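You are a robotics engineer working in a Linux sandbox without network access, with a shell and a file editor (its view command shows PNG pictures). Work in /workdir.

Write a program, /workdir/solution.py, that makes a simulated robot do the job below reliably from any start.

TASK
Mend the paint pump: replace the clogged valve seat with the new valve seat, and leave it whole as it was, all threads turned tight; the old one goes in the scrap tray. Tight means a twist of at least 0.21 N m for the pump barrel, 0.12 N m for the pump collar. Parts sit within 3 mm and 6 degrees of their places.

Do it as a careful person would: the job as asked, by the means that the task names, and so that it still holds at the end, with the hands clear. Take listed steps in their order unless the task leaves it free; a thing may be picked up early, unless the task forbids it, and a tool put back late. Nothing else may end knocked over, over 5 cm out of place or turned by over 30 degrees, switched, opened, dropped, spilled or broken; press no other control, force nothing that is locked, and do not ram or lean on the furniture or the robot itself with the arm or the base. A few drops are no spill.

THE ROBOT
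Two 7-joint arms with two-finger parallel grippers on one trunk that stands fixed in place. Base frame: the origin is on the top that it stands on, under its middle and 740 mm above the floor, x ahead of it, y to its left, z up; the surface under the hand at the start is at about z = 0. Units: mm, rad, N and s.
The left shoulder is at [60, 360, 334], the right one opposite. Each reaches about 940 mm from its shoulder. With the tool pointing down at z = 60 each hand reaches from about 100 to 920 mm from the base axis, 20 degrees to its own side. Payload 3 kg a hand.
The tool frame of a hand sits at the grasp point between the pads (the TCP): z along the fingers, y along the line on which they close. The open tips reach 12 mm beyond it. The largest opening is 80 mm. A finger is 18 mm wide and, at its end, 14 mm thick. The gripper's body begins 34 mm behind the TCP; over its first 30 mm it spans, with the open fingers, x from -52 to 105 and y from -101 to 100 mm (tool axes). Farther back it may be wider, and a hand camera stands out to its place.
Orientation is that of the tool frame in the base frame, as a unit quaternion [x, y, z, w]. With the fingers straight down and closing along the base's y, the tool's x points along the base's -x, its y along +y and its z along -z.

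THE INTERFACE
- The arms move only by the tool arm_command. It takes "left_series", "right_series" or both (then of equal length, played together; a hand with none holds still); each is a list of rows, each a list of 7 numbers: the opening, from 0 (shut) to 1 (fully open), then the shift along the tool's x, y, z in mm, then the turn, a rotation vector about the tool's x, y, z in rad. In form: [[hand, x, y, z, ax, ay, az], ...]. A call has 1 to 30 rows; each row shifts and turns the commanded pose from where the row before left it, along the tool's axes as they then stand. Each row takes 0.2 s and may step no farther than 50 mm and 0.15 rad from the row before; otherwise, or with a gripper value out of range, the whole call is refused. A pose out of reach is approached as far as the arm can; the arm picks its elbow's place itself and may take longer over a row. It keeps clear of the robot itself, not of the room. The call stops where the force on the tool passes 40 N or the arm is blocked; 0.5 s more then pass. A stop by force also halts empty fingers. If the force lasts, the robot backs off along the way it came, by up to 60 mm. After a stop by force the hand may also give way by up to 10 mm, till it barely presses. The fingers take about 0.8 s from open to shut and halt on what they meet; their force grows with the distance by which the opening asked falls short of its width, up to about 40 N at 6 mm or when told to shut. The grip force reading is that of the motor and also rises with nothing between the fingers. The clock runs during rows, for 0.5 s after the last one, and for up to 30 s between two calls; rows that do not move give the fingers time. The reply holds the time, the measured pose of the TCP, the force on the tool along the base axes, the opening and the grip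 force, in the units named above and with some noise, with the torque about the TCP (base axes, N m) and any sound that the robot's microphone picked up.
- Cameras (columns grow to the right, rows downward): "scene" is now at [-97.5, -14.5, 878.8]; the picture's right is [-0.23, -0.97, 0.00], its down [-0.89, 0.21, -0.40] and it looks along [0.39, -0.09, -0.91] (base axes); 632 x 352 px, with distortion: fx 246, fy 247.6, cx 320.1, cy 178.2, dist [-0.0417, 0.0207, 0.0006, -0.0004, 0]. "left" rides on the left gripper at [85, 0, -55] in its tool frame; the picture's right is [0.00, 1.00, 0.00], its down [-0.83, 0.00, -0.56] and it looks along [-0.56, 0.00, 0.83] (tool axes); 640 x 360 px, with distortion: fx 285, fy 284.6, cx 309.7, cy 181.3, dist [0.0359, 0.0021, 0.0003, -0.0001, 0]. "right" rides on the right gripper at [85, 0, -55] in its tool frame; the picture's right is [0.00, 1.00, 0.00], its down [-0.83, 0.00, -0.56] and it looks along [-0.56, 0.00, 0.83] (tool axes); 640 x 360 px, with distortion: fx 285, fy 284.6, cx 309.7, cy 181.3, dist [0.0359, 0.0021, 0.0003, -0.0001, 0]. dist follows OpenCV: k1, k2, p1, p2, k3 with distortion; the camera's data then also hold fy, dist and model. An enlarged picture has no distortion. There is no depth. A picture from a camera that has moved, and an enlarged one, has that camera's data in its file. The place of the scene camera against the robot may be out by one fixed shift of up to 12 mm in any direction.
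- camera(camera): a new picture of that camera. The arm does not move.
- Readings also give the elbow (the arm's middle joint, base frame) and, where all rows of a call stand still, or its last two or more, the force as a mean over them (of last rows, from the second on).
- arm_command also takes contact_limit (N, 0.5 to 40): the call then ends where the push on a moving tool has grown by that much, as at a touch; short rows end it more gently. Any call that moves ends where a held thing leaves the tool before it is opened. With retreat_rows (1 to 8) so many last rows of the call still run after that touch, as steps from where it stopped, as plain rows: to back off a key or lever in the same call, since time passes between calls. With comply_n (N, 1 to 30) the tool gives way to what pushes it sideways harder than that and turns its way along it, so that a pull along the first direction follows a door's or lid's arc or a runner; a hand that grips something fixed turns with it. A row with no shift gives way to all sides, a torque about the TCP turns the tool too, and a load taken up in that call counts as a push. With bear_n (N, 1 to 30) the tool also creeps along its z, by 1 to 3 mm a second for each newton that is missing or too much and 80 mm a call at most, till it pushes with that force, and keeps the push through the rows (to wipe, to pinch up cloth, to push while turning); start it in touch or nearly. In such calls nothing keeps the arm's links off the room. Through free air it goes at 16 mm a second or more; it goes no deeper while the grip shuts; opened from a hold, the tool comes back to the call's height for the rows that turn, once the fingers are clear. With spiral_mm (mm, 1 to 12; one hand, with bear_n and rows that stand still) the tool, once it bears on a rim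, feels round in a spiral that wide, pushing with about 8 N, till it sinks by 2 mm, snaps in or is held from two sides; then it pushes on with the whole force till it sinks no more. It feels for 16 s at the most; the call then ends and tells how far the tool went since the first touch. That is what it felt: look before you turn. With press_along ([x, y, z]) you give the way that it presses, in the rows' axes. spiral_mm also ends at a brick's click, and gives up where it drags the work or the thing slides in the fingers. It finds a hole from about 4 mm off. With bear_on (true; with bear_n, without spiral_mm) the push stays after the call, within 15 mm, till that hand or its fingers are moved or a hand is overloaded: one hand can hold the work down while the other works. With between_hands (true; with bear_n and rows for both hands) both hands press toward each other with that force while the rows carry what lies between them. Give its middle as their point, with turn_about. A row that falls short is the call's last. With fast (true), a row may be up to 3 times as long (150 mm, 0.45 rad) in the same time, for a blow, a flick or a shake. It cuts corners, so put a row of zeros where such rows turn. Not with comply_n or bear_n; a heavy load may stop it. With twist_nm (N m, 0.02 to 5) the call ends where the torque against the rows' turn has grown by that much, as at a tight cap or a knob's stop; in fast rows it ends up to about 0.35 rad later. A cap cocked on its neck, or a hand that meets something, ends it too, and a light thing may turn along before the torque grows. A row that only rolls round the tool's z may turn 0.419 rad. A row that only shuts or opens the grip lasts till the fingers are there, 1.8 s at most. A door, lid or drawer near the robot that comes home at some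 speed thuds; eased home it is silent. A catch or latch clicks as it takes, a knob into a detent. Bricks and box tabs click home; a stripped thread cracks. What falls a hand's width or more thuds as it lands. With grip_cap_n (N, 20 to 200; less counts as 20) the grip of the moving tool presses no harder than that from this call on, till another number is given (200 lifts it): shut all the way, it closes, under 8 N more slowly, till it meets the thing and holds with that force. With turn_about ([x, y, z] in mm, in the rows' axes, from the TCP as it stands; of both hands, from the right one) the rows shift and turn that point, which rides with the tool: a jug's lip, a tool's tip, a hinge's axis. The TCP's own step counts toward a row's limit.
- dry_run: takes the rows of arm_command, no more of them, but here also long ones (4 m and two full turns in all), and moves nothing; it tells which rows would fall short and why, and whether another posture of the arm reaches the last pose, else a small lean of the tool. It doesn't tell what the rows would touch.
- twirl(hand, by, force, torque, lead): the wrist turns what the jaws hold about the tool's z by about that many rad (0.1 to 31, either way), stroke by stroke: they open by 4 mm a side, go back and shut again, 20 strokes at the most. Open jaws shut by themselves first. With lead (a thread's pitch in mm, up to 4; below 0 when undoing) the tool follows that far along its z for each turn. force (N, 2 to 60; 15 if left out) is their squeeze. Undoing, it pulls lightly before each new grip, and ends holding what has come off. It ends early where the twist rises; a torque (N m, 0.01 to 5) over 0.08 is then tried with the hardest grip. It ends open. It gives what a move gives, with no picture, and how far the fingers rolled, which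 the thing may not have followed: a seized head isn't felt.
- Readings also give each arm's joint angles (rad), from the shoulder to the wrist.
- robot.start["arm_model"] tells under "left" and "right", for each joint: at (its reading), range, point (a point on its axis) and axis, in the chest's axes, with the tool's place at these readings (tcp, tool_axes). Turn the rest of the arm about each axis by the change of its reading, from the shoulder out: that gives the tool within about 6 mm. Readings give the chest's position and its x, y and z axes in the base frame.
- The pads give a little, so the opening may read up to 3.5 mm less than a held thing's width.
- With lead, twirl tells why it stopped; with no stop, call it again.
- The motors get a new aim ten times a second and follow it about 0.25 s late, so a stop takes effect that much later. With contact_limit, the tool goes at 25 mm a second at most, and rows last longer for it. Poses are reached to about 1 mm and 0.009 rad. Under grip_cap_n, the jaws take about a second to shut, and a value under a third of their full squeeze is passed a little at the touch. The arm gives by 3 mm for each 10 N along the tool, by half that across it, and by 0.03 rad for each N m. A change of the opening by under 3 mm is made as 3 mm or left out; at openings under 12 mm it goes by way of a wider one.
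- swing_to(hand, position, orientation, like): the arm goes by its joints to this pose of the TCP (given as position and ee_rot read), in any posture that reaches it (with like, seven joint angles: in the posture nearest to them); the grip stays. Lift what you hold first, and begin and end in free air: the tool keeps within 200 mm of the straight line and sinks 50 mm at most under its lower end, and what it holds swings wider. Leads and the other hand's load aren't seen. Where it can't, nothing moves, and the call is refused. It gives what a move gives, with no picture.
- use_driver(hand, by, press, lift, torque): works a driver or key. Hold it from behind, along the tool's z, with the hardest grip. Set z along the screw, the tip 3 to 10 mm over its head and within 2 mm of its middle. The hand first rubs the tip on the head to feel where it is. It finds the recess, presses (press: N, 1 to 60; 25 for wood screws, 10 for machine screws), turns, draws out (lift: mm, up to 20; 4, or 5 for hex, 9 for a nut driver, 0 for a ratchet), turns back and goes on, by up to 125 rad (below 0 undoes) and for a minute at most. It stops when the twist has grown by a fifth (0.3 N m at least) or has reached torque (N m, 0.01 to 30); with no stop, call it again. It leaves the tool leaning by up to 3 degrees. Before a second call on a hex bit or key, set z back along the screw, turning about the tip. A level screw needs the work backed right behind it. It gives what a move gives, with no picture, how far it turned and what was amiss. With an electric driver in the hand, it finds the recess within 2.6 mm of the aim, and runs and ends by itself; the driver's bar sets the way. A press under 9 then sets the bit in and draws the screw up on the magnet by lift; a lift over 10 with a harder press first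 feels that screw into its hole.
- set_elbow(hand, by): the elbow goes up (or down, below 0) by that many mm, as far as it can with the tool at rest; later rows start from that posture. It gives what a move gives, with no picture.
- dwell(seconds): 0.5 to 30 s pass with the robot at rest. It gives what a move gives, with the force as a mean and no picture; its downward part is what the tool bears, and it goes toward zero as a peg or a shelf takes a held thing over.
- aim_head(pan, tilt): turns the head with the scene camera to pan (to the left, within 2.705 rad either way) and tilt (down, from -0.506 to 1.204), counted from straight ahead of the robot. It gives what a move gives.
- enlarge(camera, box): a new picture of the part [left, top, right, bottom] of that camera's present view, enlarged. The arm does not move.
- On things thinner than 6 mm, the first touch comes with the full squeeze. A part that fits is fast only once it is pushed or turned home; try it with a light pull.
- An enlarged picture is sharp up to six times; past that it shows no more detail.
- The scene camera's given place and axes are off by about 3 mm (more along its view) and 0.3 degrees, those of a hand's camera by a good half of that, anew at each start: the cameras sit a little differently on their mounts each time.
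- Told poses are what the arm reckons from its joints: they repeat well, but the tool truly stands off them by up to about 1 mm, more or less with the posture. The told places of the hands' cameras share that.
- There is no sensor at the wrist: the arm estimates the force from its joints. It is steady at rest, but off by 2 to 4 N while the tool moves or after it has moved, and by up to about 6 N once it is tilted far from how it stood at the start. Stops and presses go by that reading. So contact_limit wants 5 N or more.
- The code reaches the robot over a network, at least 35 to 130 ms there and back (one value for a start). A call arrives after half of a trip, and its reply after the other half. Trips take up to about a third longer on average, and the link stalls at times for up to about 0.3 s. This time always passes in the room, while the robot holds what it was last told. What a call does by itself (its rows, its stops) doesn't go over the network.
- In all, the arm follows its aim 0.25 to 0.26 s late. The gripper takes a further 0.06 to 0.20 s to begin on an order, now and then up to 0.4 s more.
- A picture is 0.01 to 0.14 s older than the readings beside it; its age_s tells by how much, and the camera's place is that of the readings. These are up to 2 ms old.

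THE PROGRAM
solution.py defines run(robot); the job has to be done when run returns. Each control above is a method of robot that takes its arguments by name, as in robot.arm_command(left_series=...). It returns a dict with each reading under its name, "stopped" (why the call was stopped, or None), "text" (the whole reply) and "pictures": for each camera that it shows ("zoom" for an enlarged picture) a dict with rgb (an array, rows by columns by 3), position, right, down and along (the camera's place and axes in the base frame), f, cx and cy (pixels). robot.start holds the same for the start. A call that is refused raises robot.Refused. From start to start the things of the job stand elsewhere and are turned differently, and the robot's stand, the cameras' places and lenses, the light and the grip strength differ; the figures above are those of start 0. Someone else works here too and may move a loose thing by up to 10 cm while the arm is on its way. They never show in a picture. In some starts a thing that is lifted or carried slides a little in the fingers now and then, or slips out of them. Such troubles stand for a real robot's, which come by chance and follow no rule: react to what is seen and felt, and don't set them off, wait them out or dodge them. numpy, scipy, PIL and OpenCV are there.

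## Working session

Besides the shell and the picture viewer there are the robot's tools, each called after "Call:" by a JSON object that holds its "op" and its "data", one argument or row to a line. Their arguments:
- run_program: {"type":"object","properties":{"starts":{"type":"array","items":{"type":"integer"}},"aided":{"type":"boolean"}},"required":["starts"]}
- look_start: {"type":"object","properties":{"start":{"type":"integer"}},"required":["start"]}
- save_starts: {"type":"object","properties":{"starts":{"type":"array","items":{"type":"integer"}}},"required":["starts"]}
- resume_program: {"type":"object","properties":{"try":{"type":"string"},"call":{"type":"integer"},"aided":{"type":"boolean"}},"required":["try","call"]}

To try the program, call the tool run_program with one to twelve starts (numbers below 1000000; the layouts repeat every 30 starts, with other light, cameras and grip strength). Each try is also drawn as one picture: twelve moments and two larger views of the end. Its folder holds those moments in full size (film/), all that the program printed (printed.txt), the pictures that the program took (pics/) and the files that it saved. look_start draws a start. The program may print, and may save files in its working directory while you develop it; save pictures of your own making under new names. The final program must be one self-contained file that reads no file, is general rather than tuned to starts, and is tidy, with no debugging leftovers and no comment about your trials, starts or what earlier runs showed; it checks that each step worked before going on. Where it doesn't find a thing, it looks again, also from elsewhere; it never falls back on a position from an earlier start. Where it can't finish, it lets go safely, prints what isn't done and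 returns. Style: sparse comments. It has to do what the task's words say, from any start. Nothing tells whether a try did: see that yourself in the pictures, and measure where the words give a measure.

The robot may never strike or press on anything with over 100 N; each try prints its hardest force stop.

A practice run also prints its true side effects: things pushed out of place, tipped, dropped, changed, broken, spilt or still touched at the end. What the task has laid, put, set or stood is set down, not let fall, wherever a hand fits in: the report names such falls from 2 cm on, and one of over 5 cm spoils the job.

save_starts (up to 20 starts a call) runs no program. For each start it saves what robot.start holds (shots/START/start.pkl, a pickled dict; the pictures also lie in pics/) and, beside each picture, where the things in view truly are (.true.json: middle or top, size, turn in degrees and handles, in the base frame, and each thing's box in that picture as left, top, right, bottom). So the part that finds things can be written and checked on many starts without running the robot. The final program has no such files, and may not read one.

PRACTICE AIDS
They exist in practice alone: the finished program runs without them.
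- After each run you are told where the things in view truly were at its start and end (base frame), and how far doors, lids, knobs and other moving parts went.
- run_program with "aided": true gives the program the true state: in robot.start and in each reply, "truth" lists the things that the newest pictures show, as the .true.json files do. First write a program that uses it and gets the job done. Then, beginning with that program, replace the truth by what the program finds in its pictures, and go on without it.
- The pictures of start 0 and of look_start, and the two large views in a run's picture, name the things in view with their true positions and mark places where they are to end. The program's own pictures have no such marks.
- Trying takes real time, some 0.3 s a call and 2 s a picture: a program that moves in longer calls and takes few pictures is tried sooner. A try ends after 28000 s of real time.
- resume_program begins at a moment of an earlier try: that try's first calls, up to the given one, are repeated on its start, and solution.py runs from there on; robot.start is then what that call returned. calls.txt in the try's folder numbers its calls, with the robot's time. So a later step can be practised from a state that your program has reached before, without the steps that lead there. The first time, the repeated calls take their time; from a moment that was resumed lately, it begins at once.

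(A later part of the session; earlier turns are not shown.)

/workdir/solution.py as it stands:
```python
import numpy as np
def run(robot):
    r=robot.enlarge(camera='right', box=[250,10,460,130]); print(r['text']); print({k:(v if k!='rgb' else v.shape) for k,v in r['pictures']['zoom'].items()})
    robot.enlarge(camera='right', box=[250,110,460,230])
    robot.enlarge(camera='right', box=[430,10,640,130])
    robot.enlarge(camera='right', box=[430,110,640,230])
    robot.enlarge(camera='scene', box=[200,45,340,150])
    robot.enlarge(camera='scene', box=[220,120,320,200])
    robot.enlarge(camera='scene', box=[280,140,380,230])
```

View /workdir/pics/leaf.png

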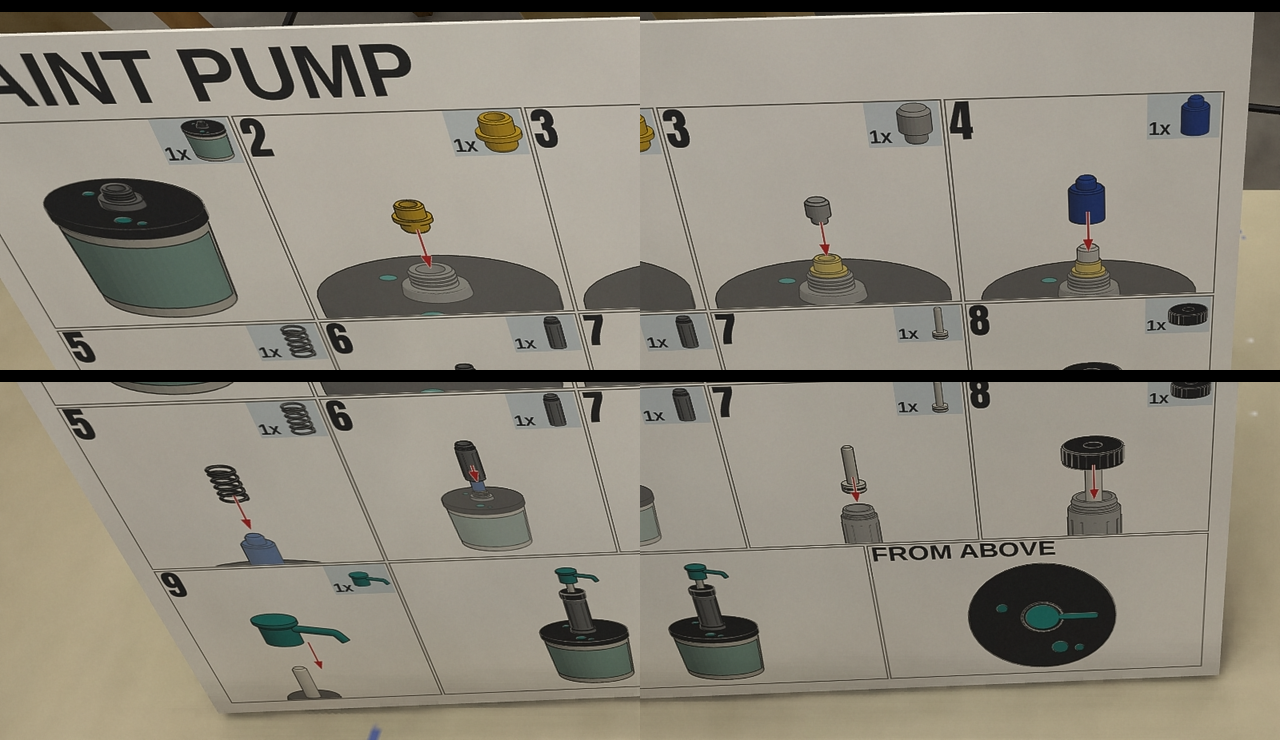

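View /workdir/pics/sc.png

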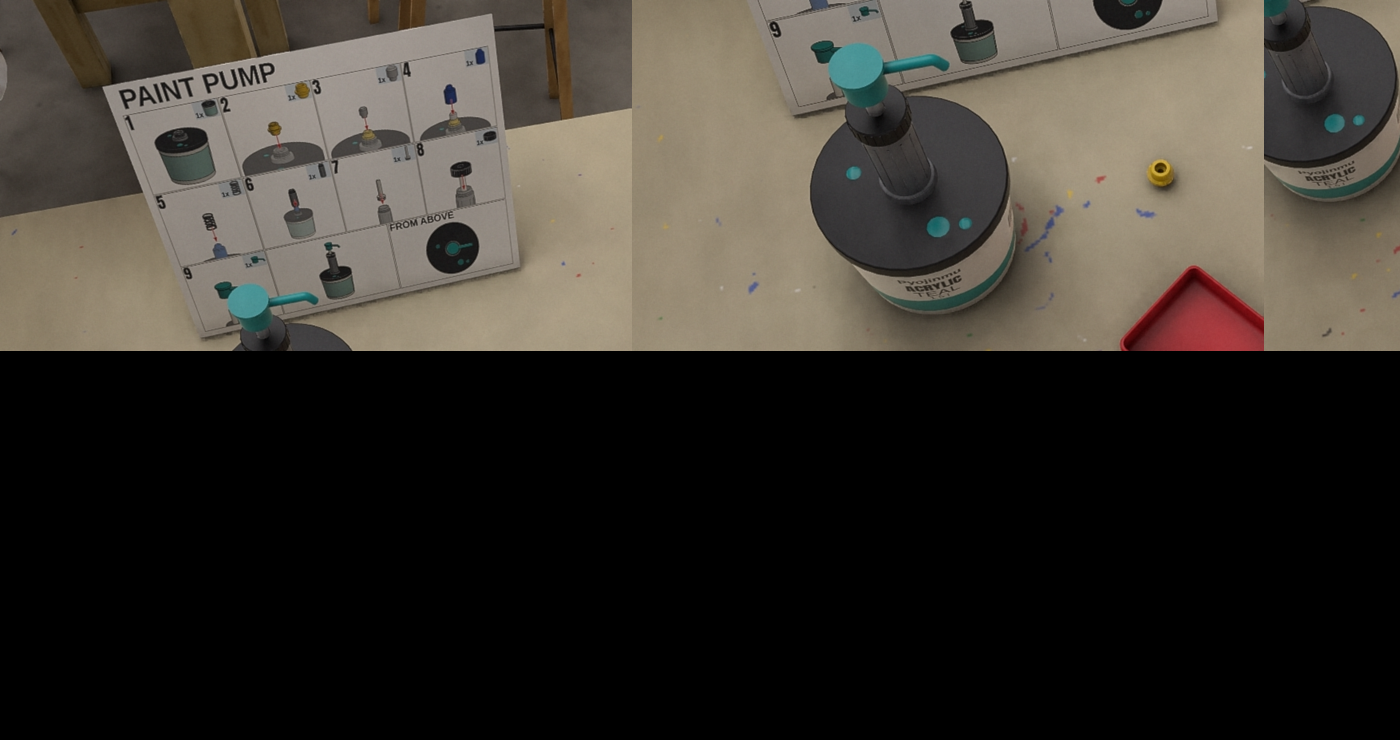

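```bash
mkdir -p /workdir/dev; cd /workdir/dev; cat > lib0.py <<'EOF'
import numpy as np, time, pickle
from scipy.spatial.transform import Rotation as Rot
np.set_printoptions(precision=2, suppress=True, linewidth=200)
DOWN = np.array([[-1.,0,0],[0,1,0],[0,0,-1]])
def down(yaw=0., tilt=0.):
    return Rot.from_euler('z',yaw).as_matrix()@DOWN@Rot.from_euler('y',tilt).as_matrix()
class Arm:
    def __init__(s, robot, side):
        s.robot=robot; s.side=side; s.take(robot.start); s.g=min(1,s.w/80)
    def take(s,r):
        s.r=r
        s.p=np.array(r[s.side+'_position'],float); s.R=Rot.from_quat(r[s.side+'_ee_rot']).as_matrix()
        s.w=r[s.side+'_grip_width']; s.f=np.array(r[s.side+'_force']); s.t=np.array(r[s.side+'_ft_torque']); s.q=np.array(r[s.side+'_joint angles'])
        return r
    def show(s,tag=''):
        print(f"[{tag}] t={s.r['time_s']} p={s.p} rv={np.degrees(Rot.from_matrix(s.R@DOWN.T).as_rotvec())} w={s.w} gf={s.r[s.side+'_gripper_force']} f={s.f} tq={s.t} stop={s.r['stopped']} pics={list(s.r.get('pictures',{}))}")
    def cmd(s,rows,**kw):
        return s.take(s.robot.arm_command(**{s.side+'_series':[[float(v) for v in r] for r in rows]},**kw))
    def rows(s,p,R,step=40,astep=0.14,g=None):
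        g=s.g if g is None else g
        d=np.array(p,float)-s.p; rv=Rot.from_matrix(s.R.T@R).as_rotvec()
        n=max(1,int(np.ceil(max(np.linalg.norm(d)/step,np.linalg.norm(rv)/astep))))
        out=[]
        for i in range(n):
            Ri=s.R@Rot.from_rotvec(rv*i/n).as_matrix()
            out.append([g,*(Ri.T@d/n),*(rv/n)])
        return out
    def go(s,p,R=None,step=40,g=None,**kw):
        R=s.R if R is None else R
        if g is not None: s.g=g
        rows=s.rows(p,R,step)
        for i in range(0,len(rows),30):
            r=s.cmd(rows[i:i+30],**kw)
            if r['stopped']: break
        return r
    def grip(s,g,**kw):
        s.g=g
        return s.cmd([[g,0,0,0,0,0,0]],**kw)
def truth(r,names=None):
    for o in r.get('truth',[]):
        if names is None or any(n in o['name'] for n in names): print('    T',{k:v for k,v in o.items() if k!='box'})
EOF
cat > e1.py <<'EOF'
def run(robot):
    a=Arm(robot,'right'); l=Arm(robot,'left')
    print(robot.start['truth'])
    l.go([300,450,420]); l.show('l'); print(l.r['text'])
    a.go([350,100,420],down(0)); a.show('over'); print(a.r['text']); print(a.r.keys())
    a.go([350,100,330],down(0)); a.show('over')
    a.go([350,100,330],down(0)); a.show('over')
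    r=robot.camera(camera='right'); print(r.keys()); truth(r)
    a.go([350,-80,330],down(np.pi/2)); a.show('side')
    a.go([350,-60,230],down(np.pi/2,-0.8)); a.show('side')
    r=robot.camera(camera='right'); truth(r)
    robot.enlarge(camera='right',box=[120,60,520,300])
    a.go([350,-80,330],down(np.pi/2)); a.show('side')
    a.go([371,-109,200],down(0)); a.show('side')
    a.go([371,-109,60],down(0)); a.show('side')
    r=robot.camera(camera='right'); truth(r)
    robot.enlarge(camera='right',box=[230,150,390,240])
EOF
cat lib0.py e1.py > ../solution.py
```

```text
(no output)
```

Call:
{"op": "run_program", "data": {
  "starts": [0],
  "aided": true
}}

```text
start 0: the program ran to its end; ended at 18 s after 14 calls; force stops 0; side effects: none; picture: runs/004_start0/film.png
truly, at the start (base frame, mm): valve seat middle [371.0, -109.0, 10.0], turned 58.0 degrees; pump barrel middle [350.0, 100.0, 178.0], turned -90.0 degrees; pump collar middle [350.0, 100.0, 222.0], turned -90.0 degrees; pump head middle [350.0, 79.0, 270.0], turned -90.0 degrees; pump scrap top [188.0, -114.0, 4.0], turned -144.0 degrees; leaflet middle [615.0, 11.0, 133.0], turned -88.0 degrees; paint tub middle [350.0, 100.0, 72.0], turned -90.0 degrees
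truly, at the end (base frame, mm): valve seat middle [371.0, -109.0, 10.0], turned 58.0 degrees; pump barrel middle [350.0, 100.0, 178.0], turned -90.0 degrees; pump collar middle [350.0, 100.0, 222.0], turned -90.0 degrees; pump head middle [350.0, 79.0, 270.0], turned -90.0 degrees; pump scrap top [188.0, -114.0, 4.0], turned -144.0 degrees; scrap tray middle [188.0, -114.0, 14.0], turned -144.0 degrees; paint tub middle [350.0, 100.0, 72.0], turned -90.0 degrees; leaflet middle [615.0, 11.0, 133.0], turned -88.0 degrees
: 0, 'foot_top_z': [132.0, 224.0]}
    T {'name': 'pump collar', 'centre': [350.0, 100.0, 222.0], 'size': [44.0, 44.0, 16.0], 'yaw': -90.0, 'tilt': 0, 'foot_top_z': [214.0, 230.0]}
    T {'name': 'pump head', 'centre': [350.0, 79.0, 270.0], 'size': [77.0, 36.0, 28.0], 'yaw': -90.0, 'tilt': 0, 'foot_top_z': [256.0, 284.0]}
    T {'name': 'pump scrap', 'top': [188.0, -114.0, 4.0], 'size': [124.0, 94.0], 'yaw': -144.0}
    T {'name': 'paint tub', 'centre': [350.0, 100.0, 72.0], 'size': [158.0, 158.0, 144.0], 'yaw': -90.0, 'tilt': 0, 'foot_top_z': [0.0, 144.0]}
    T {'name': 'scrap tray', 'centre': [188.0, -114.0, 14.0], 'size': [130.0, 100.0, 28.0], 'yaw': -144.0, 'tilt': 0, 'foot_top_z': [0.0, 28.0]}
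    T {'name': 'leaflet', 'centre': [615.0, 11.0, 133.0], 'size': [420.0, 193.0, 265.0], 'yaw': -88.0, 'tilt': 0, 'foot_top_z': [0.0, 265.0]}
[side] t=13.3 p=[351.2 -79.8 330.1] rv=[ 0.13  0.13 89.92] w=80.0 gf=0.0 f=[-1.1  1.  -0.5] tq=[-0.08 -0.29  0.03] stop=None pics=[]
[side] t=16.3 p=[ 370.  -109.3  199.1] rv=[-0.11  0.23 -0.34] w=80.0 gf=0.0 f=[-0.1  0.5 -0.1] tq=[-0.2   0.11  0.02] stop=None pics=[]
[side] t=17.7 p=[ 370.9 -108.1   60.8] rv=[0.34 0.   0.46] w=80.0 gf=0.1 f=[0.2 0.8 0.7] tq=[-0.1   0.08 -0.01] stop=None pics=[]
    T {'name': 'valve seat', 'centre': [371.0, -109.0, 10.0], 'size': [25.0, 25.0, 20.0], 'yaw': 58.0, 'tilt': 0, 'foot_top_z': [0.0, 20.0]}
    T {'name': 'pump plunger', 'centre': [350.0, 100.0, 236.0], 'size': [25.0, 25.0, 64.0], 'yaw': -90.0, 'tilt': 0, 'foot_top_z': [204.0, 268.0]}
    T {'name': 'pump barrel', 'centre': [350.0, 100.0, 178.0], 'size': [39.0, 39.0, 92.0], 'yaw': -90.0, 'tilt': 0, 'foot_top_z': [132.0, 224.0]}
    T {'name': 'pump collar', 'centre': [350.0, 100.0, 222.0], 'size': [44.0, 44.0, 16.0], 'yaw': -90.0, 'tilt': 0, 'foot_top_z': [214.0, 230.0]}
    T {'name': 'pump head', 'centre': [350.0, 79.0, 270.0], 'size': [77.0, 36.0, 28.0], 'yaw': -90.0, 'tilt': 0, 'foot_top_z': [256.0, 284.0]}
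    T {'name': 'pump scrap', 'top': [188.0, -114.0, 4.0], 'size': [124.0, 94.0], 'yaw': -144.0}
    T {'name': 'scrap tray', 'centre': [188.0, -114.0, 14.0], 'size': [130.0, 100.0, 28.0], 'yaw': -144.0, 'tilt': 0, 'foot_top_z': [0.0, 28.0]}
    T {'name': 'paint tub', 'centre': [350.0, 100.0, 72.0], 'size': [158.0, 158.0, 144.0], 'yaw': -90.0, 'tilt': 0, 'foot_top_z': [0.0, 144.0]}
    T {'name': 'leaflet', 'centre': [615.0, 11.0, 133.0], 'size': [420.0, 193.0, 265.0], 'yaw': -88.0, 'tilt': 0, 'foot_top_z': [0.0, 265.0]}
```

```bash
cd /workdir; grep -v "    T " runs/004_start0/printed.txt | cut -c1-600; cat runs/004_start0/calls.txt | cut -c1-200; cat > dev/mont.py <<'EOF'
import sys,glob
from PIL import Image, ImageDraw
out=sys.argv[1]; cols=int(sys.argv[2]); fs=sys.argv[3:]
ims=[Image.open(f).convert('RGB') for f in fs]
w=max(i.size[0] for i in ims); h=max(i.size[1] for i in ims)
rows=(len(ims)+cols-1)//cols
W=Image.new('RGB',(w*cols,h*rows))
for k,(i,f) in enumerate(zip(ims,fs)):
    W.paste(i,((k%cols)*w,(k//cols)*h)); ImageDraw.Draw(W).text(((k%cols)*w+3,(k//cols)*h+3),f.split('/')[-1],fill=(255,0,255))
if W.size[0]>1920: W=W.resize((1920,int(W.size[1]*1920/W.size[0])),Image.LANCZOS)
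W.save(out)
EOF
ls runs/004_start0/pics; python3 dev/mont.py pics/m.png 2 $(ls runs/004_start0/pics/*.png | tail -n +4)
```

```text
[{'name': 'valve seat', 'centre': [371.0, -109.0, 10.0], 'size': [25.0, 25.0, 20.0], 'yaw': 58.0, 'tilt': 0, 'foot_top_z': [0.0, 20.0]}, {'name': 'pump barrel', 'centre': [350.0, 100.0, 178.0], 'size': [39.0, 39.0, 92.0], 'yaw': -90.0, 'tilt': 0, 'foot_top_z': [132.0, 224.0]}, {'name': 'pump collar', 'centre': [350.0, 100.0, 222.0], 'size': [44.0, 44.0, 16.0], 'yaw': -90.0, 'tilt': 0, 'foot_top_z': [214.0, 230.0]}, {'name': 'pump head', 'centre': [350.0, 79.0, 270.0], 'size': [77.0, 36.0, 28.0], 'yaw': -90.0, 'tilt': 0, 'foot_top_z': [256.0, 284.0]}, {'name': 'pump scrap', 'top': [188.0, -114.
[l] t=1.8 p=[300.  449.5 419.6] rv=[-0.23 -0.23  0.23] w=80.0 gf=0.1 f=[ 0.7 -1.   0.2] tq=[0.22 0.06 0.06] stop=None pics=[]
time_s: 1.8
left_position: [300.0, 449.5, 419.6]
left_ee_rot: [-0.002, 1.0, -0.002, 0.002]
left_force: [0.7, -1.0, 0.2]
left_ft_torque: [0.22, 0.06, 0.06]
left_grip_width: 80.0
left_gripper_force: 0.1
left_joint angles: [-0.054, -1.026, -0.206, 2.646, -0.171, 1.511, -0.148]
left_elbow: [-168.9, 364.0, 567.0]
right_position: [559.1, -140.7, 420.2]
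right_ee_rot: [0.001, 1.0, 0.0, -0.001]
right_force: [0.2, 0.9, 1.0]
right_ft_torque: [-0.14, -0.01, -0.01]
right_grip_width: 80.0
right_gripper_force: 0.1
right_joint angles: [0.33, -0.054, 0.082, 1.904, 0.005, 1.292, 0.412]
right_elbow: [119.0, -332.9, 654.0]
left joints allow a turn about the tool's z of: [4.363, -3.491]
chest position: [-0.0, -0.1, 334.0]
chest axes: [[1.0, 0.0001, 0.0], [-0.0001, 1.0, 0.0], [0.0, 0.0, 1.0]]
head pan, tilt: [-0.229, 1.154]
[over] t=4.2 p=[349.   99.5 420.4] rv=[-0.11  0.   -0.11] w=80.0 gf=0.2 f=[0.  0.  0.5] tq=[ 0.11 -0.04  0.14] stop=None pics=[]
time_s: 4.2
left_position: [300.0, 449.6, 419.7]
left_ee_rot: [-0.002, 1.0, -0.001, 0.0]
left_force: [0.8, -1.2, 0.3]
left_ft_torque: [0.23, 0.05, 0.04]
left_grip_width: 80.0
left_gripper_force: 0.1
left_joint angles: [-0.054, -1.025, -0.202, 2.644, -0.173, 1.513, -0.148]
left_elbow: [-168.9, 364.0, 567.0]
right_position: [349.0, 99.5, 420.4]
right_ee_rot: [0.001, 1.0, -0.001, 0.0]
right_force: [0.0, 0.0, 0.5]
right_ft_torque: [0.11, -0.04, 0.14]
right_grip_width: 80.0
right_gripper_force: 0.2
right_joint angles: [0.581, -0.066, 0.417, 1.911, 0.026, 1.292, 0.99]
right_elbow: [86.9, -301.8, 654.0]
right joints allow a turn about the tool's z of: [1.047, -4.538]
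chest position: [-0.0, -0.1, 334.0]
chest axes: [[1.0, 0.0001, 0.0], [-0.0001, 1.0, 0.0], [0.0, 0.0, 1.0]]
head pan, tilt: [-0.229, 1.154]
dict_keys(['stopped', 'text', 'time_s', 'left_position', 'left_ee_rot', 'left_force', 'left_ft_torque', 'left_grip_width', 'left_gripper_force', 'left_joint angles', 'left_elbow', 'right_position', 'right_ee_rot', 'right_force', 'right_ft_torque', 'right_grip_width', 'right_gripper_force', 'right_joint angles', 'right_elbow', "right joints allow a turn about the tool's z of", 'chest position', 'chest axes', 'head pan, tilt', 'truth', 'pictures'])
[over] t=5.4 p=[350.3 100.7 330.1] rv=[ 0.    0.   -0.11] w=80.0 gf=0.0 f=[0.1 0.  1.8] tq=[ 0.16  0.   -0.06] stop=None pics=[]
[over] t=6.2 p=[350.1  99.5 330.2] rv=[ 0.    0.   -0.11] w=80.0 gf=0.2 f=[0.2 0.2 0.5] tq=[ 0.11  0.02 -0.03] stop=None pics=[]
dict_keys(['stopped', 'text', 'taken', 'truth', 'pictures'])
[side] t=9.3 p=[351.1 -80.  329.4] rv=[ 0.13  0.   90.81] w=80.0 gf=0.0 f=[0.7 1.5 0.6] tq=[-0.11  0.1  -0.1 ] stop=None pics=[]
[side] t=11.1 p=[350.1 -60.2 230.2] rv=[ 35.5  -36.02  84.66] w=80.0 gf=0.1 f=[ 0.8  1.2 -0.4] tq=[ 0.09 -0.07  0.1 ] stop=None pics=[]
[side] t=13.3 p=[351.2 -79.8 330.1] rv=[ 0.13  0.13 89.92] w=80.0 gf=0.0 f=[-1.1  1.  -0.5] tq=[-0.08 -0.29  0.03] stop=None pics=[]
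[side] t=16.3 p=[ 370.  -109.3  199.1] rv=[-0.11  0.23 -0.34] w=80.0 gf=0.0 f=[-0.1  0.5 -0.1] tq=[-0.2   0.11  0.02] stop=None pics=[]
[side] t=17.7 p=[ 370.9 -108.1   60.8] rv=[0.34 0.   0.46] w=80.0 gf=0.1 f=[0.2 0.8 0.7] tq=[-0.1   0.08 -0.01] stop=None pics=[]
1 1.8 s arm_command
2 4.2 s arm_command
3 5.4 s arm_command
4 6.2 s arm_command
5 6.3 s camera
6 9.3 s arm_command
7 11.1 s arm_command
8 11.2 s camera
9 11.3 s enlarge
10 13.3 s arm_command
11 16.3 s arm_command
12 17.7 s arm_command
13 17.8 s camera
14 17.9 s enlarge
000_left.json
000_left.png
000_right.json
000_right.png
000_scene.json
000_scene.png
006_right.json
006_right.png
010_right.json
010_right.png
011_zoom.json
011_zoom.png
016_right.json
016_right.png
017_zoom.json
017_zoom.png
```

View /workdir/pics/m.png

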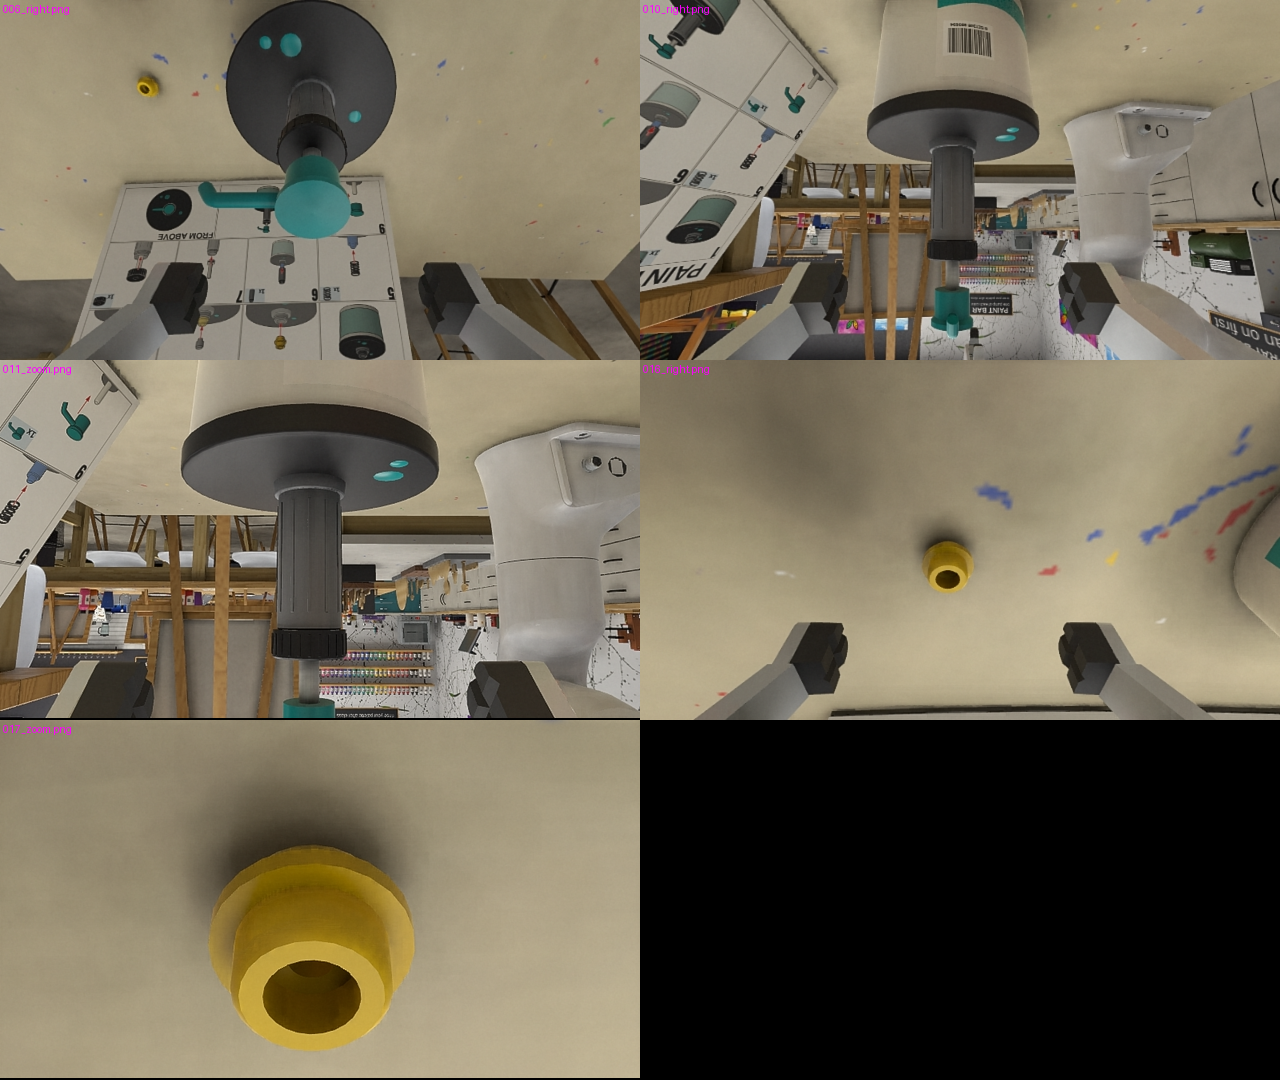

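```bash
cd /workdir/dev; cat > e2.py <<'EOF'
def run(robot):
    a=Arm(robot,'right'); l=Arm(robot,'left')
    l.go([300,450,420])
    Y=down(np.pi/2)
    a.go([350,100,340],Y); a.show('over')
    for i in range(3):
        a.cmd([[1,0,0,0,0,0,0]]); a.show('zero')
    a.take(robot.dwell(seconds=2)); a.show('dwell')
    for i in range(3):
        a.cmd([[1,1,0,0,0,0,0]]); a.show('x+1')
    for i in range(3):
        a.cmd([[1,-1,0,0,0,0,0]]); a.show('x-1')
    for i in range(3):
        a.go([350,100,340],Y); a.show('go')
    a.go([350,100,272],Y,step=15); a.show('at')
    for i in range(2):
        a.go([350,100,272],Y); a.show('go')
    r=robot.camera(camera='right')
    a.grip(0); a.show('grip'); print(a.r['text'])
    for i in range(10):
        a.cmd([[0,0,0,-1,0,0,0]]*3); a.show('pull')
    r=robot.camera(camera='right'); truth(r,['pump','tub'])
    a.go([350,100,340],Y); a.show('up')
    r=robot.camera(camera='right'); truth(r,['pump','tub'])
    a.go([330,-30,300],Y); a.show('up')
    r=robot.camera(camera='right'); truth(r,['pump','tub'])
EOF
cat lib0.py e2.py > ../solution.py
```

```text
(no output)
```

Call:
{"op": "run_program", "data": {
  "starts": [0],
  "aided": true
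}}

```text
start 0: the program ran to its end; ended at 37 s after 35 calls; force stops 0; side effects: pump head is still touched; picture: runs/005_start0/film.png
truly, at the start (base frame, mm): valve seat middle [371.0, -109.0, 10.0], turned 58.0 degrees; pump barrel middle [350.0, 100.0, 178.0], turned -90.0 degrees; pump collar middle [350.0, 100.0, 222.0], turned -90.0 degrees; pump head middle [350.0, 79.0, 270.0], turned -90.0 degrees; pump scrap top [188.0, -114.0, 4.0], turned -144.0 degrees; leaflet middle [615.0, 11.0, 133.0], turned -88.0 degrees; paint tub middle [350.0, 100.0, 72.0], turned -90.0 degrees
truly, at the end (base frame, mm): valve seat middle [371.0, -109.0, 10.0], turned 58.0 degrees; pump plunger middle [350.0, 100.0, 236.0], turned -90.0 degrees; pump barrel middle [350.0, 100.0, 178.0], turned -90.0 degrees; pump collar middle [350.0, 100.0, 222.0], turned -90.0 degrees; pump head middle [330.0, -51.0, 298.0], turned -89.0 degrees; pump scrap top [188.0, -114.0, 4.0], turned -144.0 degrees; paint tub middle [350.0, 100.0, 72.0], turned -90.0 degrees; scrap tray middle [188.0, -114.0, 14.0], turned -144.0 degrees; leaflet middle [615.0, 11.0, 133.0], turned -88.0 degrees
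9.4 gf=40.6 f=[ 0.3  1.  -1. ] tq=[-0.11  0.04 -0.15] stop=None pics=[]
    T {'name': 'pump barrel', 'centre': [350.0, 100.0, 178.0], 'size': [39.0, 39.0, 92.0], 'yaw': -90.0, 'tilt': 0, 'foot_top_z': [132.0, 224.0]}
    T {'name': 'pump collar', 'centre': [350.0, 100.0, 222.0], 'size': [44.0, 44.0, 16.0], 'yaw': -90.0, 'tilt': 0, 'foot_top_z': [214.0, 230.0]}
    T {'name': 'pump head', 'centre': [350.0, 79.0, 300.0], 'size': [77.0, 36.0, 28.0], 'yaw': -90.0, 'tilt': 0, 'foot_top_z': [286.0, 314.0]}
    T {'name': 'pump scrap', 'top': [188.0, -114.0, 4.0], 'size': [124.0, 94.0], 'yaw': -144.0}
    T {'name': 'paint tub', 'centre': [350.0, 100.0, 72.0], 'size': [158.0, 158.0, 144.0], 'yaw': -90.0, 'tilt': 0, 'foot_top_z': [0.0, 144.0]}
[up] t=35.3 p=[350.4 100.1 339.6] rv=[-0.13  0.13 90.16] w=29.4 gf=40.0 f=[ 0.5  0.5 -0.3] tq=[-0.11  0.2  -0.02] stop=None pics=[]
    T {'name': 'pump barrel', 'centre': [350.0, 100.0, 178.0], 'size': [39.0, 39.0, 92.0], 'yaw': -90.0, 'tilt': 0, 'foot_top_z': [132.0, 224.0]}
    T {'name': 'pump collar', 'centre': [350.0, 100.0, 222.0], 'size': [44.0, 44.0, 16.0], 'yaw': -90.0, 'tilt': 0, 'foot_top_z': [214.0, 230.0]}
    T {'name': 'pump head', 'centre': [351.0, 79.0, 337.0], 'size': [77.0, 36.0, 28.0], 'yaw': -89.0, 'tilt': 0, 'foot_top_z': [323.0, 352.0]}
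    T {'name': 'pump scrap', 'top': [188.0, -114.0, 4.0], 'size': [124.0, 94.0], 'yaw': -144.0}
    T {'name': 'paint tub', 'centre': [350.0, 100.0, 72.0], 'size': [158.0, 158.0, 144.0], 'yaw': -90.0, 'tilt': 0, 'foot_top_z': [0.0, 144.0]}
[up] t=36.8 p=[329.3 -30.3 300.4] rv=[ 0.  0. 90.] w=29.4 gf=39.9 f=[0.2 0.  0. ] tq=[-0.05  0.17 -0.08] stop=None pics=[]
    T {'name': 'pump plunger', 'centre': [350.0, 100.0, 236.0], 'size': [25.0, 25.0, 64.0], 'yaw': -90.0, 'tilt': 0, 'foot_top_z': [204.0, 268.0]}
    T {'name': 'pump barrel', 'centre': [350.0, 100.0, 178.0], 'size': [39.0, 39.0, 92.0], 'yaw': -90.0, 'tilt': 0, 'foot_top_z': [132.0, 224.0]}
    T {'name': 'pump collar', 'centre': [350.0, 100.0, 222.0], 'size': [44.0, 44.0, 16.0], 'yaw': -90.0, 'tilt': 0, 'foot_top_z': [214.0, 230.0]}
    T {'name': 'pump head', 'centre': [330.0, -51.0, 298.0], 'size': [77.0, 36.0, 28.0], 'yaw': -89.0, 'tilt': 0, 'foot_top_z': [284.0, 313.0]}
    T {'name': 'pump scrap', 'top': [188.0, -114.0, 4.0], 'size': [124.0, 94.0], 'yaw': -144.0}
    T {'name': 'paint tub', 'centre': [350.0, 100.0, 72.0], 'size': [158.0, 158.0, 144.0], 'yaw': -90.0, 'tilt': 0, 'foot_top_z': [0.0, 144.0]}
```

```bash
cd /workdir; cat > dev/last.sh <<'EOF'
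#!/bin/bash
d=$(ls -d /workdir/runs/* | tail -1); echo $d
EOF
chmod +x dev/last.sh; d=$(dev/last.sh); grep -E "^\[|T |sound" $d/printed.txt | cut -c1-200;  python3 dev/mont.py pics/m.png 2 $(ls $d/pics/*.png | tail -n +4)
```

```text
[over] t=4.8 p=[349.1  99.8 339.3] rv=[ 0.   -0.13 90.16] w=80.0 gf=0.0 f=[ 0.1 -0.2  0.1] tq=[-0.04  0.03  0.04] stop=None pics=[]
[zero] t=5.6 p=[349.2  99.7 340.1] rv=[ 0.   -0.13 90.16] w=80.0 gf=0.0 f=[0.3 0.2 0.4] tq=[-0.05  0.08 -0.05] stop=None pics=[]
[zero] t=6.4 p=[349.2  99.7 340.1] rv=[ 0.   -0.13 90.  ] w=80.0 gf=0.0 f=[0.3 0.1 0.2] tq=[-0.05  0.07 -0.05] stop=None pics=[]
[zero] t=7.3 p=[349.2  99.7 340.1] rv=[ 0.  0. 90.] w=80.0 gf=0.1 f=[0.  0.2 0.4] tq=[-0.05  0.03 -0.04] stop=None pics=[]
[dwell] t=9.9 p=[349.2  99.7 340.1] rv=[ 0.   -0.13 90.  ] w=80.0 gf=0.1 f=[0.2 0.2 0.2] tq=[-0.04  0.06 -0.05] stop=None pics=[]
[x+1] t=10.7 p=[350.1  98.5 340.1] rv=[ 0.    0.   90.16] w=80.0 gf=0.1 f=[-0.6  0.7  0.6] tq=[-0.01 -0.04  0.03] stop=None pics=[]
[x+1] t=11.5 p=[349.8  97.6 339.9] rv=[ 0.  0. 90.] w=80.0 gf=0.0 f=[-0.1  0.9  0.2] tq=[-0.08  0.08 -0.02] stop=None pics=[]
[x+1] t=12.3 p=[349.5  96.5 340.1] rv=[ 0.  0. 90.] w=80.0 gf=0.1 f=[0.7 1.2 0.1] tq=[-0.1   0.18 -0.07] stop=None pics=[]
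[x-1] t=13.1 p=[350.   97.6 340.1] rv=[ 0.    0.   90.16] w=80.0 gf=0.1 f=[0.2 1.4 0.5] tq=[-0.18  0.07 -0.13] stop=None pics=[]
[x-1] t=13.9 p=[349.9  98.4 340. ] rv=[ 0.   -0.13 90.16] w=80.0 gf=0.0 f=[-0.4  0.4 -0.4] tq=[-0.1  -0.03 -0.18] stop=None pics=[]
[x-1] t=14.7 p=[349.3  99.8 340. ] rv=[ 0.   -0.13 90.16] w=80.0 gf=0.1 f=[0.3 0.1 0.2] tq=[-0.07 -0.06 -0.15] stop=None pics=[]
[go] t=15.6 p=[350.4  99.5 340. ] rv=[ 0.  0. 90.] w=80.0 gf=0.0 f=[-0.5  0.7  0.7] tq=[-0.18 -0.18 -0.12] stop=None pics=[]
[go] t=16.4 p=[349.5 100.8 340. ] rv=[ 0.   -0.13 90.  ] w=80.0 gf=0.1 f=[ 1.1  0.6 -0.3] tq=[-0.13  0.08 -0.06] stop=None pics=[]
[go] t=17.2 p=[350.3  99.6 339.9] rv=[ 0.  0. 90.] w=80.0 gf=0.1 f=[0.  0.2 0.5] tq=[-0.11  0.07 -0.03] stop=None pics=[]
[at] t=18.8 p=[349.8 100.  271.6] rv=[ 0.    0.13 90.16] w=80.0 gf=0.0 f=[-0.3  0.3  0.4] tq=[-0.06 -0.01  0.  ] stop=None pics=[]
[go] t=19.6 p=[349.9  99.9 271.9] rv=[ 0.   -0.13 90.16] w=80.0 gf=0.1 f=[-0.2  0.5  0.3] tq=[-0.08  0.   -0.01] stop=None pics=[]
[go] t=20.4 p=[349.9  99.9 271.9] rv=[-0.13  0.   89.51] w=80.0 gf=0.1 f=[0.  0.6 0.6] tq=[-0.08  0.06 -0.03] stop=None pics=[]
[grip] t=21.9 p=[349.9 100.  272.2] rv=[ 0.    0.   89.51] w=29.4 gf=39.8 f=[-0.1  0.8  0.6] tq=[-0.17  0.05 -0.11] stop=None pics=[]
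[pull] t=23.1 p=[349.6  99.8 275. ] rv=[ 0.    0.   89.51] w=29.4 gf=39.8 f=[ 0.3 -0.3 -0.1] tq=[ 0.    0.06 -0.12] stop=None pics=[]
[pull] t=24.4 p=[349.7  99.8 278.3] rv=[ 0.    0.   89.51] w=29.4 gf=40.3 f=[-0.9 -0.1 -0.6] tq=[ 0.02 -0.14 -0.05] stop=None pics=[]
[pull] t=25.6 p=[349.5  99.6 281. ] rv=[-0.13  0.13 89.51] w=29.4 gf=40.0 f=[-0.6 -0.1 -2.2] tq=[-0.03 -0.13 -0.2 ] stop=None pics=[]
[pull] t=26.8 p=[349.5  99.9 281.2] rv=[-0.13  0.13 89.6 ] w=29.4 gf=40.2 f=[ 0.  -1.2 -8.8] tq=[ 0.02 -0.12 -0.19] stop=None pics=[]
[pull] t=28.0 p=[349.7  99.7 284.5] rv=[-0.13  0.13 89.6 ] w=29.4 gf=40.0 f=[ 0.   0.7 -9.6] tq=[-0.1  -0.02 -0.18] stop=None pics=[]
[pull] t=29.2 p=[350.  100.4 290.4] rv=[-0.13  0.   89.6 ] w=29.4 gf=40.5 f=[ 1.2  0.2 -0.7] tq=[-0.05  0.32 -0.23] stop=None pics=[]
[pull] t=30.4 p=[349.9  99.9 293.3] rv=[-0.13  0.13 89.6 ] w=29.4 gf=40.0 f=[ 0.2  1.  -1.7] tq=[-0.2   0.21 -0.24] stop=None pics=[]
[pull] t=31.8 p=[349.8 100.1 296.6] rv=[-0.13  0.13 89.6 ] w=29.4 gf=40.1 f=[ 1.3  0.6 -0.8] tq=[-0.16  0.1  -0.19] stop=None pics=[]
[pull] t=33.0 p=[349.8  99.8 298.9] rv=[-0.13  0.13 89.51] w=29.4 gf=39.9 f=[ 1.8  0.7 -1.1] tq=[-0.14  0.16 -0.16] stop=None pics=[]
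[pull] t=34.2 p=[349.8  99.9 302.5] rv=[ 0.    0.   89.51] w=29.4 gf=40.6 f=[ 0.3  1.  -1. ] tq=[-0.11  0.04 -0.15] stop=None pics=[]
    T {'name': 'pump barrel', 'centre': [350.0, 100.0, 178.0], 'size': [39.0, 39.0, 92.0], 'yaw': -90.0, 'tilt': 0, 'foot_top_z': [132.0, 224.0]}
    T {'name': 'pump collar', 'centre': [350.0, 100.0, 222.0], 'size': [44.0, 44.0, 16.0], 'yaw': -90.0, 'tilt': 0, 'foot_top_z': [214.0, 230.0]}
    T {'name': 'pump head', 'centre': [350.0, 79.0, 300.0], 'size': [77.0, 36.0, 28.0], 'yaw': -90.0, 'tilt': 0, 'foot_top_z': [286.0, 314.0]}
    T {'name': 'pump scrap', 'top': [188.0, -114.0, 4.0], 'size': [124.0, 94.0], 'yaw': -144.0}
    T {'name': 'paint tub', 'centre': [350.0, 100.0, 72.0], 'size': [158.0, 158.0, 144.0], 'yaw': -90.0, 'tilt': 0, 'foot_top_z': [0.0, 144.0]}
[up] t=35.3 p=[350.4 100.1 339.6] rv=[-0.13  0.13 90.16] w=29.4 gf=40.0 f=[ 0.5  0.5 -0.3] tq=[-0.11  0.2  -0.02] stop=None pics=[]
    T {'name': 'pump barrel', 'centre': [350.0, 100.0, 178.0], 'size': [39.0, 39.0, 92.0], 'yaw': -90.0, 'tilt': 0, 'foot_top_z': [132.0, 224.0]}
    T {'name': 'pump collar', 'centre': [350.0, 100.0, 222.0], 'size': [44.0, 44.0, 16.0], 'yaw': -90.0, 'tilt': 0, 'foot_top_z': [214.0, 230.0]}
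    T {'name': 'pump head', 'centre': [351.0, 79.0, 337.0], 'size': [77.0, 36.0, 28.0], 'yaw': -89.0, 'tilt': 0, 'foot_top_z': [323.0, 352.0]}
    T {'name': 'pump scrap', 'top': [188.0, -114.0, 4.0], 'size': [124.0, 94.0], 'yaw': -144.0}
    T {'name': 'paint tub', 'centre': [350.0, 100.0, 72.0], 'size': [158.0, 158.0, 144.0], 'yaw': -90.0, 'tilt': 0, 'foot_top_z': [0.0, 144.0]}
[up] t=36.8 p=[329.3 -30.3 300.4] rv=[ 0.  0. 90.] w=29.4 gf=39.9 f=[0.2 0.  0. ] tq=[-0.05  0.17 -0.08] stop=None pics=[]
    T {'name': 'pump plunger', 'centre': [350.0, 100.0, 236.0], 'size': [25.0, 25.0, 64.0], 'yaw': -90.0, 'tilt': 0, 'foot_top_z': [204.0, 268.0]}
    T {'name': 'pump barrel', 'centre': [350.0, 100.0, 178.0], 'size': [39.0, 39.0, 92.0], 'yaw': -90.0, 'tilt': 0, 'foot_top_z': [132.0, 224.0]}
    T {'name': 'pump collar', 'centre': [350.0, 100.0, 222.0], 'size': [44.0, 44.0, 16.0], 'yaw': -90.0, 'tilt': 0, 'foot_top_z': [214.0, 230.0]}
    T {'name': 'pump head', 'centre': [330.0, -51.0, 298.0], 'size': [77.0, 36.0, 28.0], 'yaw': -89.0, 'tilt': 0, 'foot_top_z': [284.0, 313.0]}
    T {'name': 'pump scrap', 'top': [188.0, -114.0, 4.0], 'size': [124.0, 94.0], 'yaw': -144.0}
    T {'name': 'paint tub', 'centre': [350.0, 100.0, 72.0], 'size': [158.0, 158.0, 144.0], 'yaw': -90.0, 'tilt': 0, 'foot_top_z': [0.0, 144.0]}
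```

View /workdir/pics/m.png

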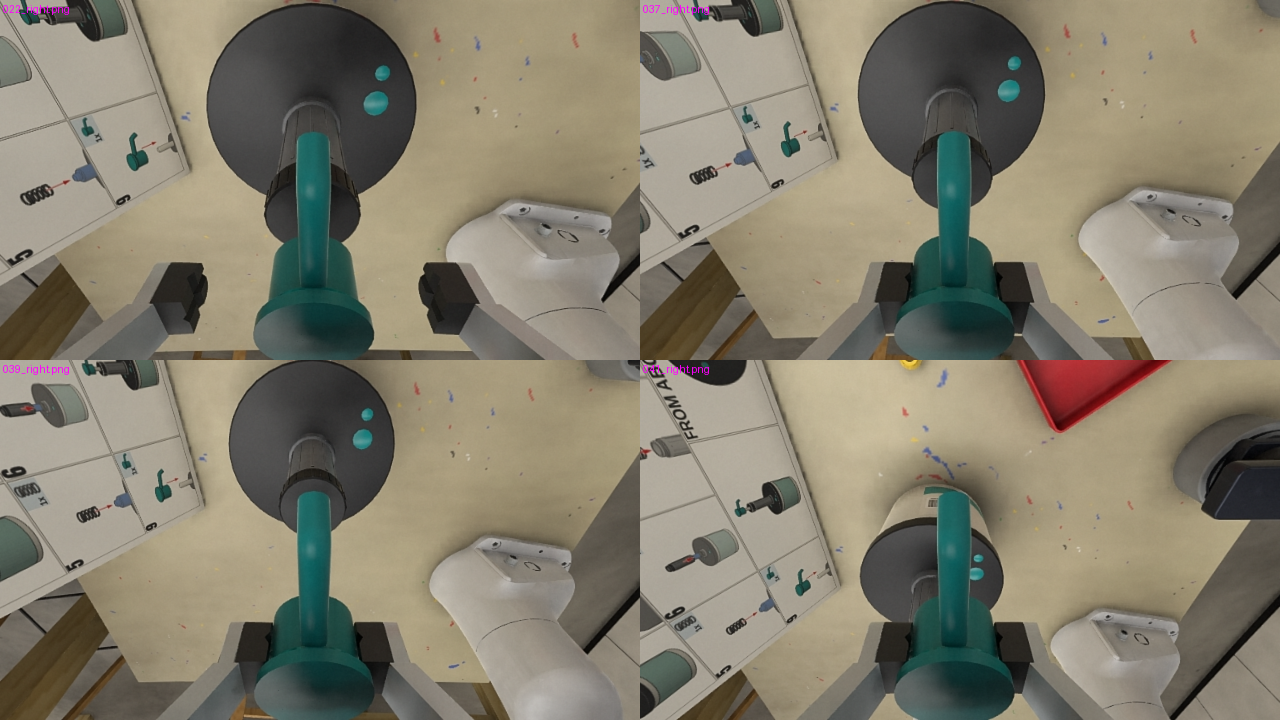

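```bash
cd /workdir/dev; cat > lib0.py <<'EOF'
import numpy as np, time, pickle
from scipy.spatial.transform import Rotation as Rot
np.set_printoptions(precision=2, suppress=True, linewidth=200)
DOWN = np.array([[-1.,0,0],[0,1,0],[0,0,-1]])
def log(*a):
    with open('log.txt','a') as f: print(*a,file=f)
def down(yaw=0., tilt=0.):
    return Rot.from_euler('z',yaw).as_matrix()@DOWN@Rot.from_euler('y',tilt).as_matrix()
class Arm:
    def __init__(s, robot, side):
        s.robot=robot; s.side=side; s.take(robot.start); s.g=1 if s.w>78 else 0; s.sync()
    def sync(s): s.cp=s.p.copy(); s.cR=s.R.copy()
    def take(s,r):
        s.r=r
        s.p=np.array(r[s.side+'_position'],float); s.R=Rot.from_quat(r[s.side+'_ee_rot']).as_matrix()
        s.w=r[s.side+'_grip_width']; s.f=np.array(r[s.side+'_force']); s.t=np.array(r[s.side+'_ft_torque']); s.q=np.array(r[s.side+'_joint angles'])
        return r
    def show(s,tag=''):
        yaw=np.degrees(np.arctan2(-s.R[1,0],-s.R[0,0]))
        extra=[l for l in s.r['text'].split('\n') if not l.startswith(('left_','right_','chest','head pan','time_s','left joints','right joints'))]
        log(f"[{tag}] t={s.r['time_s']} p={s.p} yaw={yaw:.1f} z={np.degrees(s.R[:2,2]).round(1)} w={s.w} gf={s.r[s.side+'_gripper_force']} f={s.f} tq={s.t} {s.r['stopped'] or ''} {extra or ''}")
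    def cmd(s,rows,**kw):
        r=s.take(s.robot.arm_command(**{s.side+'_series':[[float(v) for v in r] for r in rows]},**kw))
        for w in rows:
            s.cp=s.cp+s.cR@np.array(w[1:4],float); s.cR=s.cR@Rot.from_rotvec(w[4:7]).as_matrix()
        if r['stopped'] or 'bear_n' in kw or 'comply_n' in kw: s.sync()
        return r
    def rows(s,p,R,step=40,astep=0.14,g=None):
        g=s.g if g is None else g
        d=np.array(p,float)-s.cp; rv=Rot.from_matrix(s.cR.T@R).as_rotvec()
        n=max(1,int(np.ceil(max(np.linalg.norm(d)/step,np.linalg.norm(rv)/astep))))
        out=[]
        for i in range(n):
            Ri=s.cR@Rot.from_rotvec(rv*i/n).as_matrix()
            out.append([g,*(Ri.T@d/n),*(rv/n)])
        return out
    def go(s,p,R=None,step=40,g=None,**kw):
        R=s.cR if R is None else R
        if g is not None: s.g=g
        rows=s.rows(p,R,step)
        for i in range(0,len(rows),30):
            r=s.cmd(rows[i:i+30],**kw)
            if r['stopped']: break
        return r
    def fine(s,p,R=None,step=40,g=None):
        R=s.cR if R is None else R
        s.go(p,R,step,g)
        for i in range(3):
            e=np.array(p)-s.p; er=Rot.from_matrix(R@s.R.T).as_rotvec()
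            if np.linalg.norm(e)<0.6 and np.linalg.norm(er)<0.008: break
            s.go(s.cp+e*0.7,Rot.from_rotvec(er*0.7).as_matrix()@s.cR)
    def grip(s,g,**kw):
        s.g=g
        return s.cmd([[g,0,0,0,0,0,0]],**kw)
    def twirl(s,**kw):
        s.take(s.robot.twirl(hand=s.side,**kw)); s.sync(); s.g=0 if s.r[s.side+'_gripper_force']>3 else s.w/80
    def pic(s,names=None,box=None):
        r=s.robot.camera(camera=s.side) if box is None else s.robot.enlarge(camera=s.side,box=box)
        truth(r,names); return r
def truth(r,names=None):
    for o in r.get('truth',[]):
        if names is None or any(n in o['name'] for n in names): log('    T',o['name'],*[f'{k}={v}' for k,v in o.items() if k not in ('box','name')])
EOF
cat > e3.py <<'EOF'
def run(robot):
    a=Arm(robot,'right')
    Y=down(np.pi/2)
    a.go([420,-330,300],Y); a.go([420,-330,30],Y)
    a.go([420,-330,10],Y,step=3,contact_limit=6); a.show('set head')
    a.grip(0.7); a.go([420,-330,80],Y); a.pic(['head'])
    a.go([420,-330,300],Y); a.go([350,100,300],Y); a.pic(['plunger'],[230,130,390,300])
    a.fine([350,100,245],Y); a.show('over collar')
    a.go([350,100,226],Y,step=2,contact_limit=8); a.show('down'); a.pic(['plunger','collar'])
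    a.twirl(by=-3,force=30,lead=-3); a.show('tw'); log(a.r['text']); a.pic(['pump','tub'])
    for i in range(3):
        a.twirl(by=-6,force=20,lead=-3); a.show('tw'); a.pic(['collar','barrel'])
        if a.g==0: break
EOF
cat lib0.py e3.py > ../solution.py; tail -3 ../runs/005_start0/calls.txt
```

```text
33 35.4 s camera
34 36.8 s arm_command
35 36.9 s camera
```

Call:
{"op": "resume_program", "data": {
  "try": "005_start0",
  "call": 34,
  "aided": true
}}

```text
start 0: the program ran to its end; ended at 179 s after 21 calls; force stops 0; side effects: pump collar is still touched; picture: runs/006_start0/film.png
truly, at the start (base frame, mm): valve seat middle [371.0, -109.0, 10.0], turned 58.0 degrees; pump barrel middle [350.0, 100.0, 178.0], turned -90.0 degrees; pump collar middle [350.0, 100.0, 222.0], turned -90.0 degrees; pump head middle [350.0, 79.0, 270.0], turned -90.0 degrees; pump scrap top [188.0, -114.0, 4.0], turned -144.0 degrees; leaflet middle [615.0, 11.0, 133.0], turned -88.0 degrees; paint tub middle [350.0, 100.0, 72.0], turned -90.0 degrees
truly, at the end (base frame, mm): valve seat middle [371.0, -109.0, 10.0], turned 58.0 degrees; pump plunger middle [350.0, 100.0, 236.0], turned -90.0 degrees; pump barrel middle [350.0, 100.0, 178.0], turned -90.0 degrees; pump collar middle [350.0, 100.0, 237.0], turned 9.0 degrees; pump head middle [420.0, -350.0, 14.0], turned -90.0 degrees; pump scrap top [188.0, -114.0, 4.0], turned -144.0 degrees; paint tub middle [350.0, 100.0, 72.0], turned -90.0 degrees; leaflet middle [615.0, 11.0, 133.0], turned -88.0 degrees; scrap tray middle [188.0, -114.0, 14.0], turned -144.0 degrees
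```

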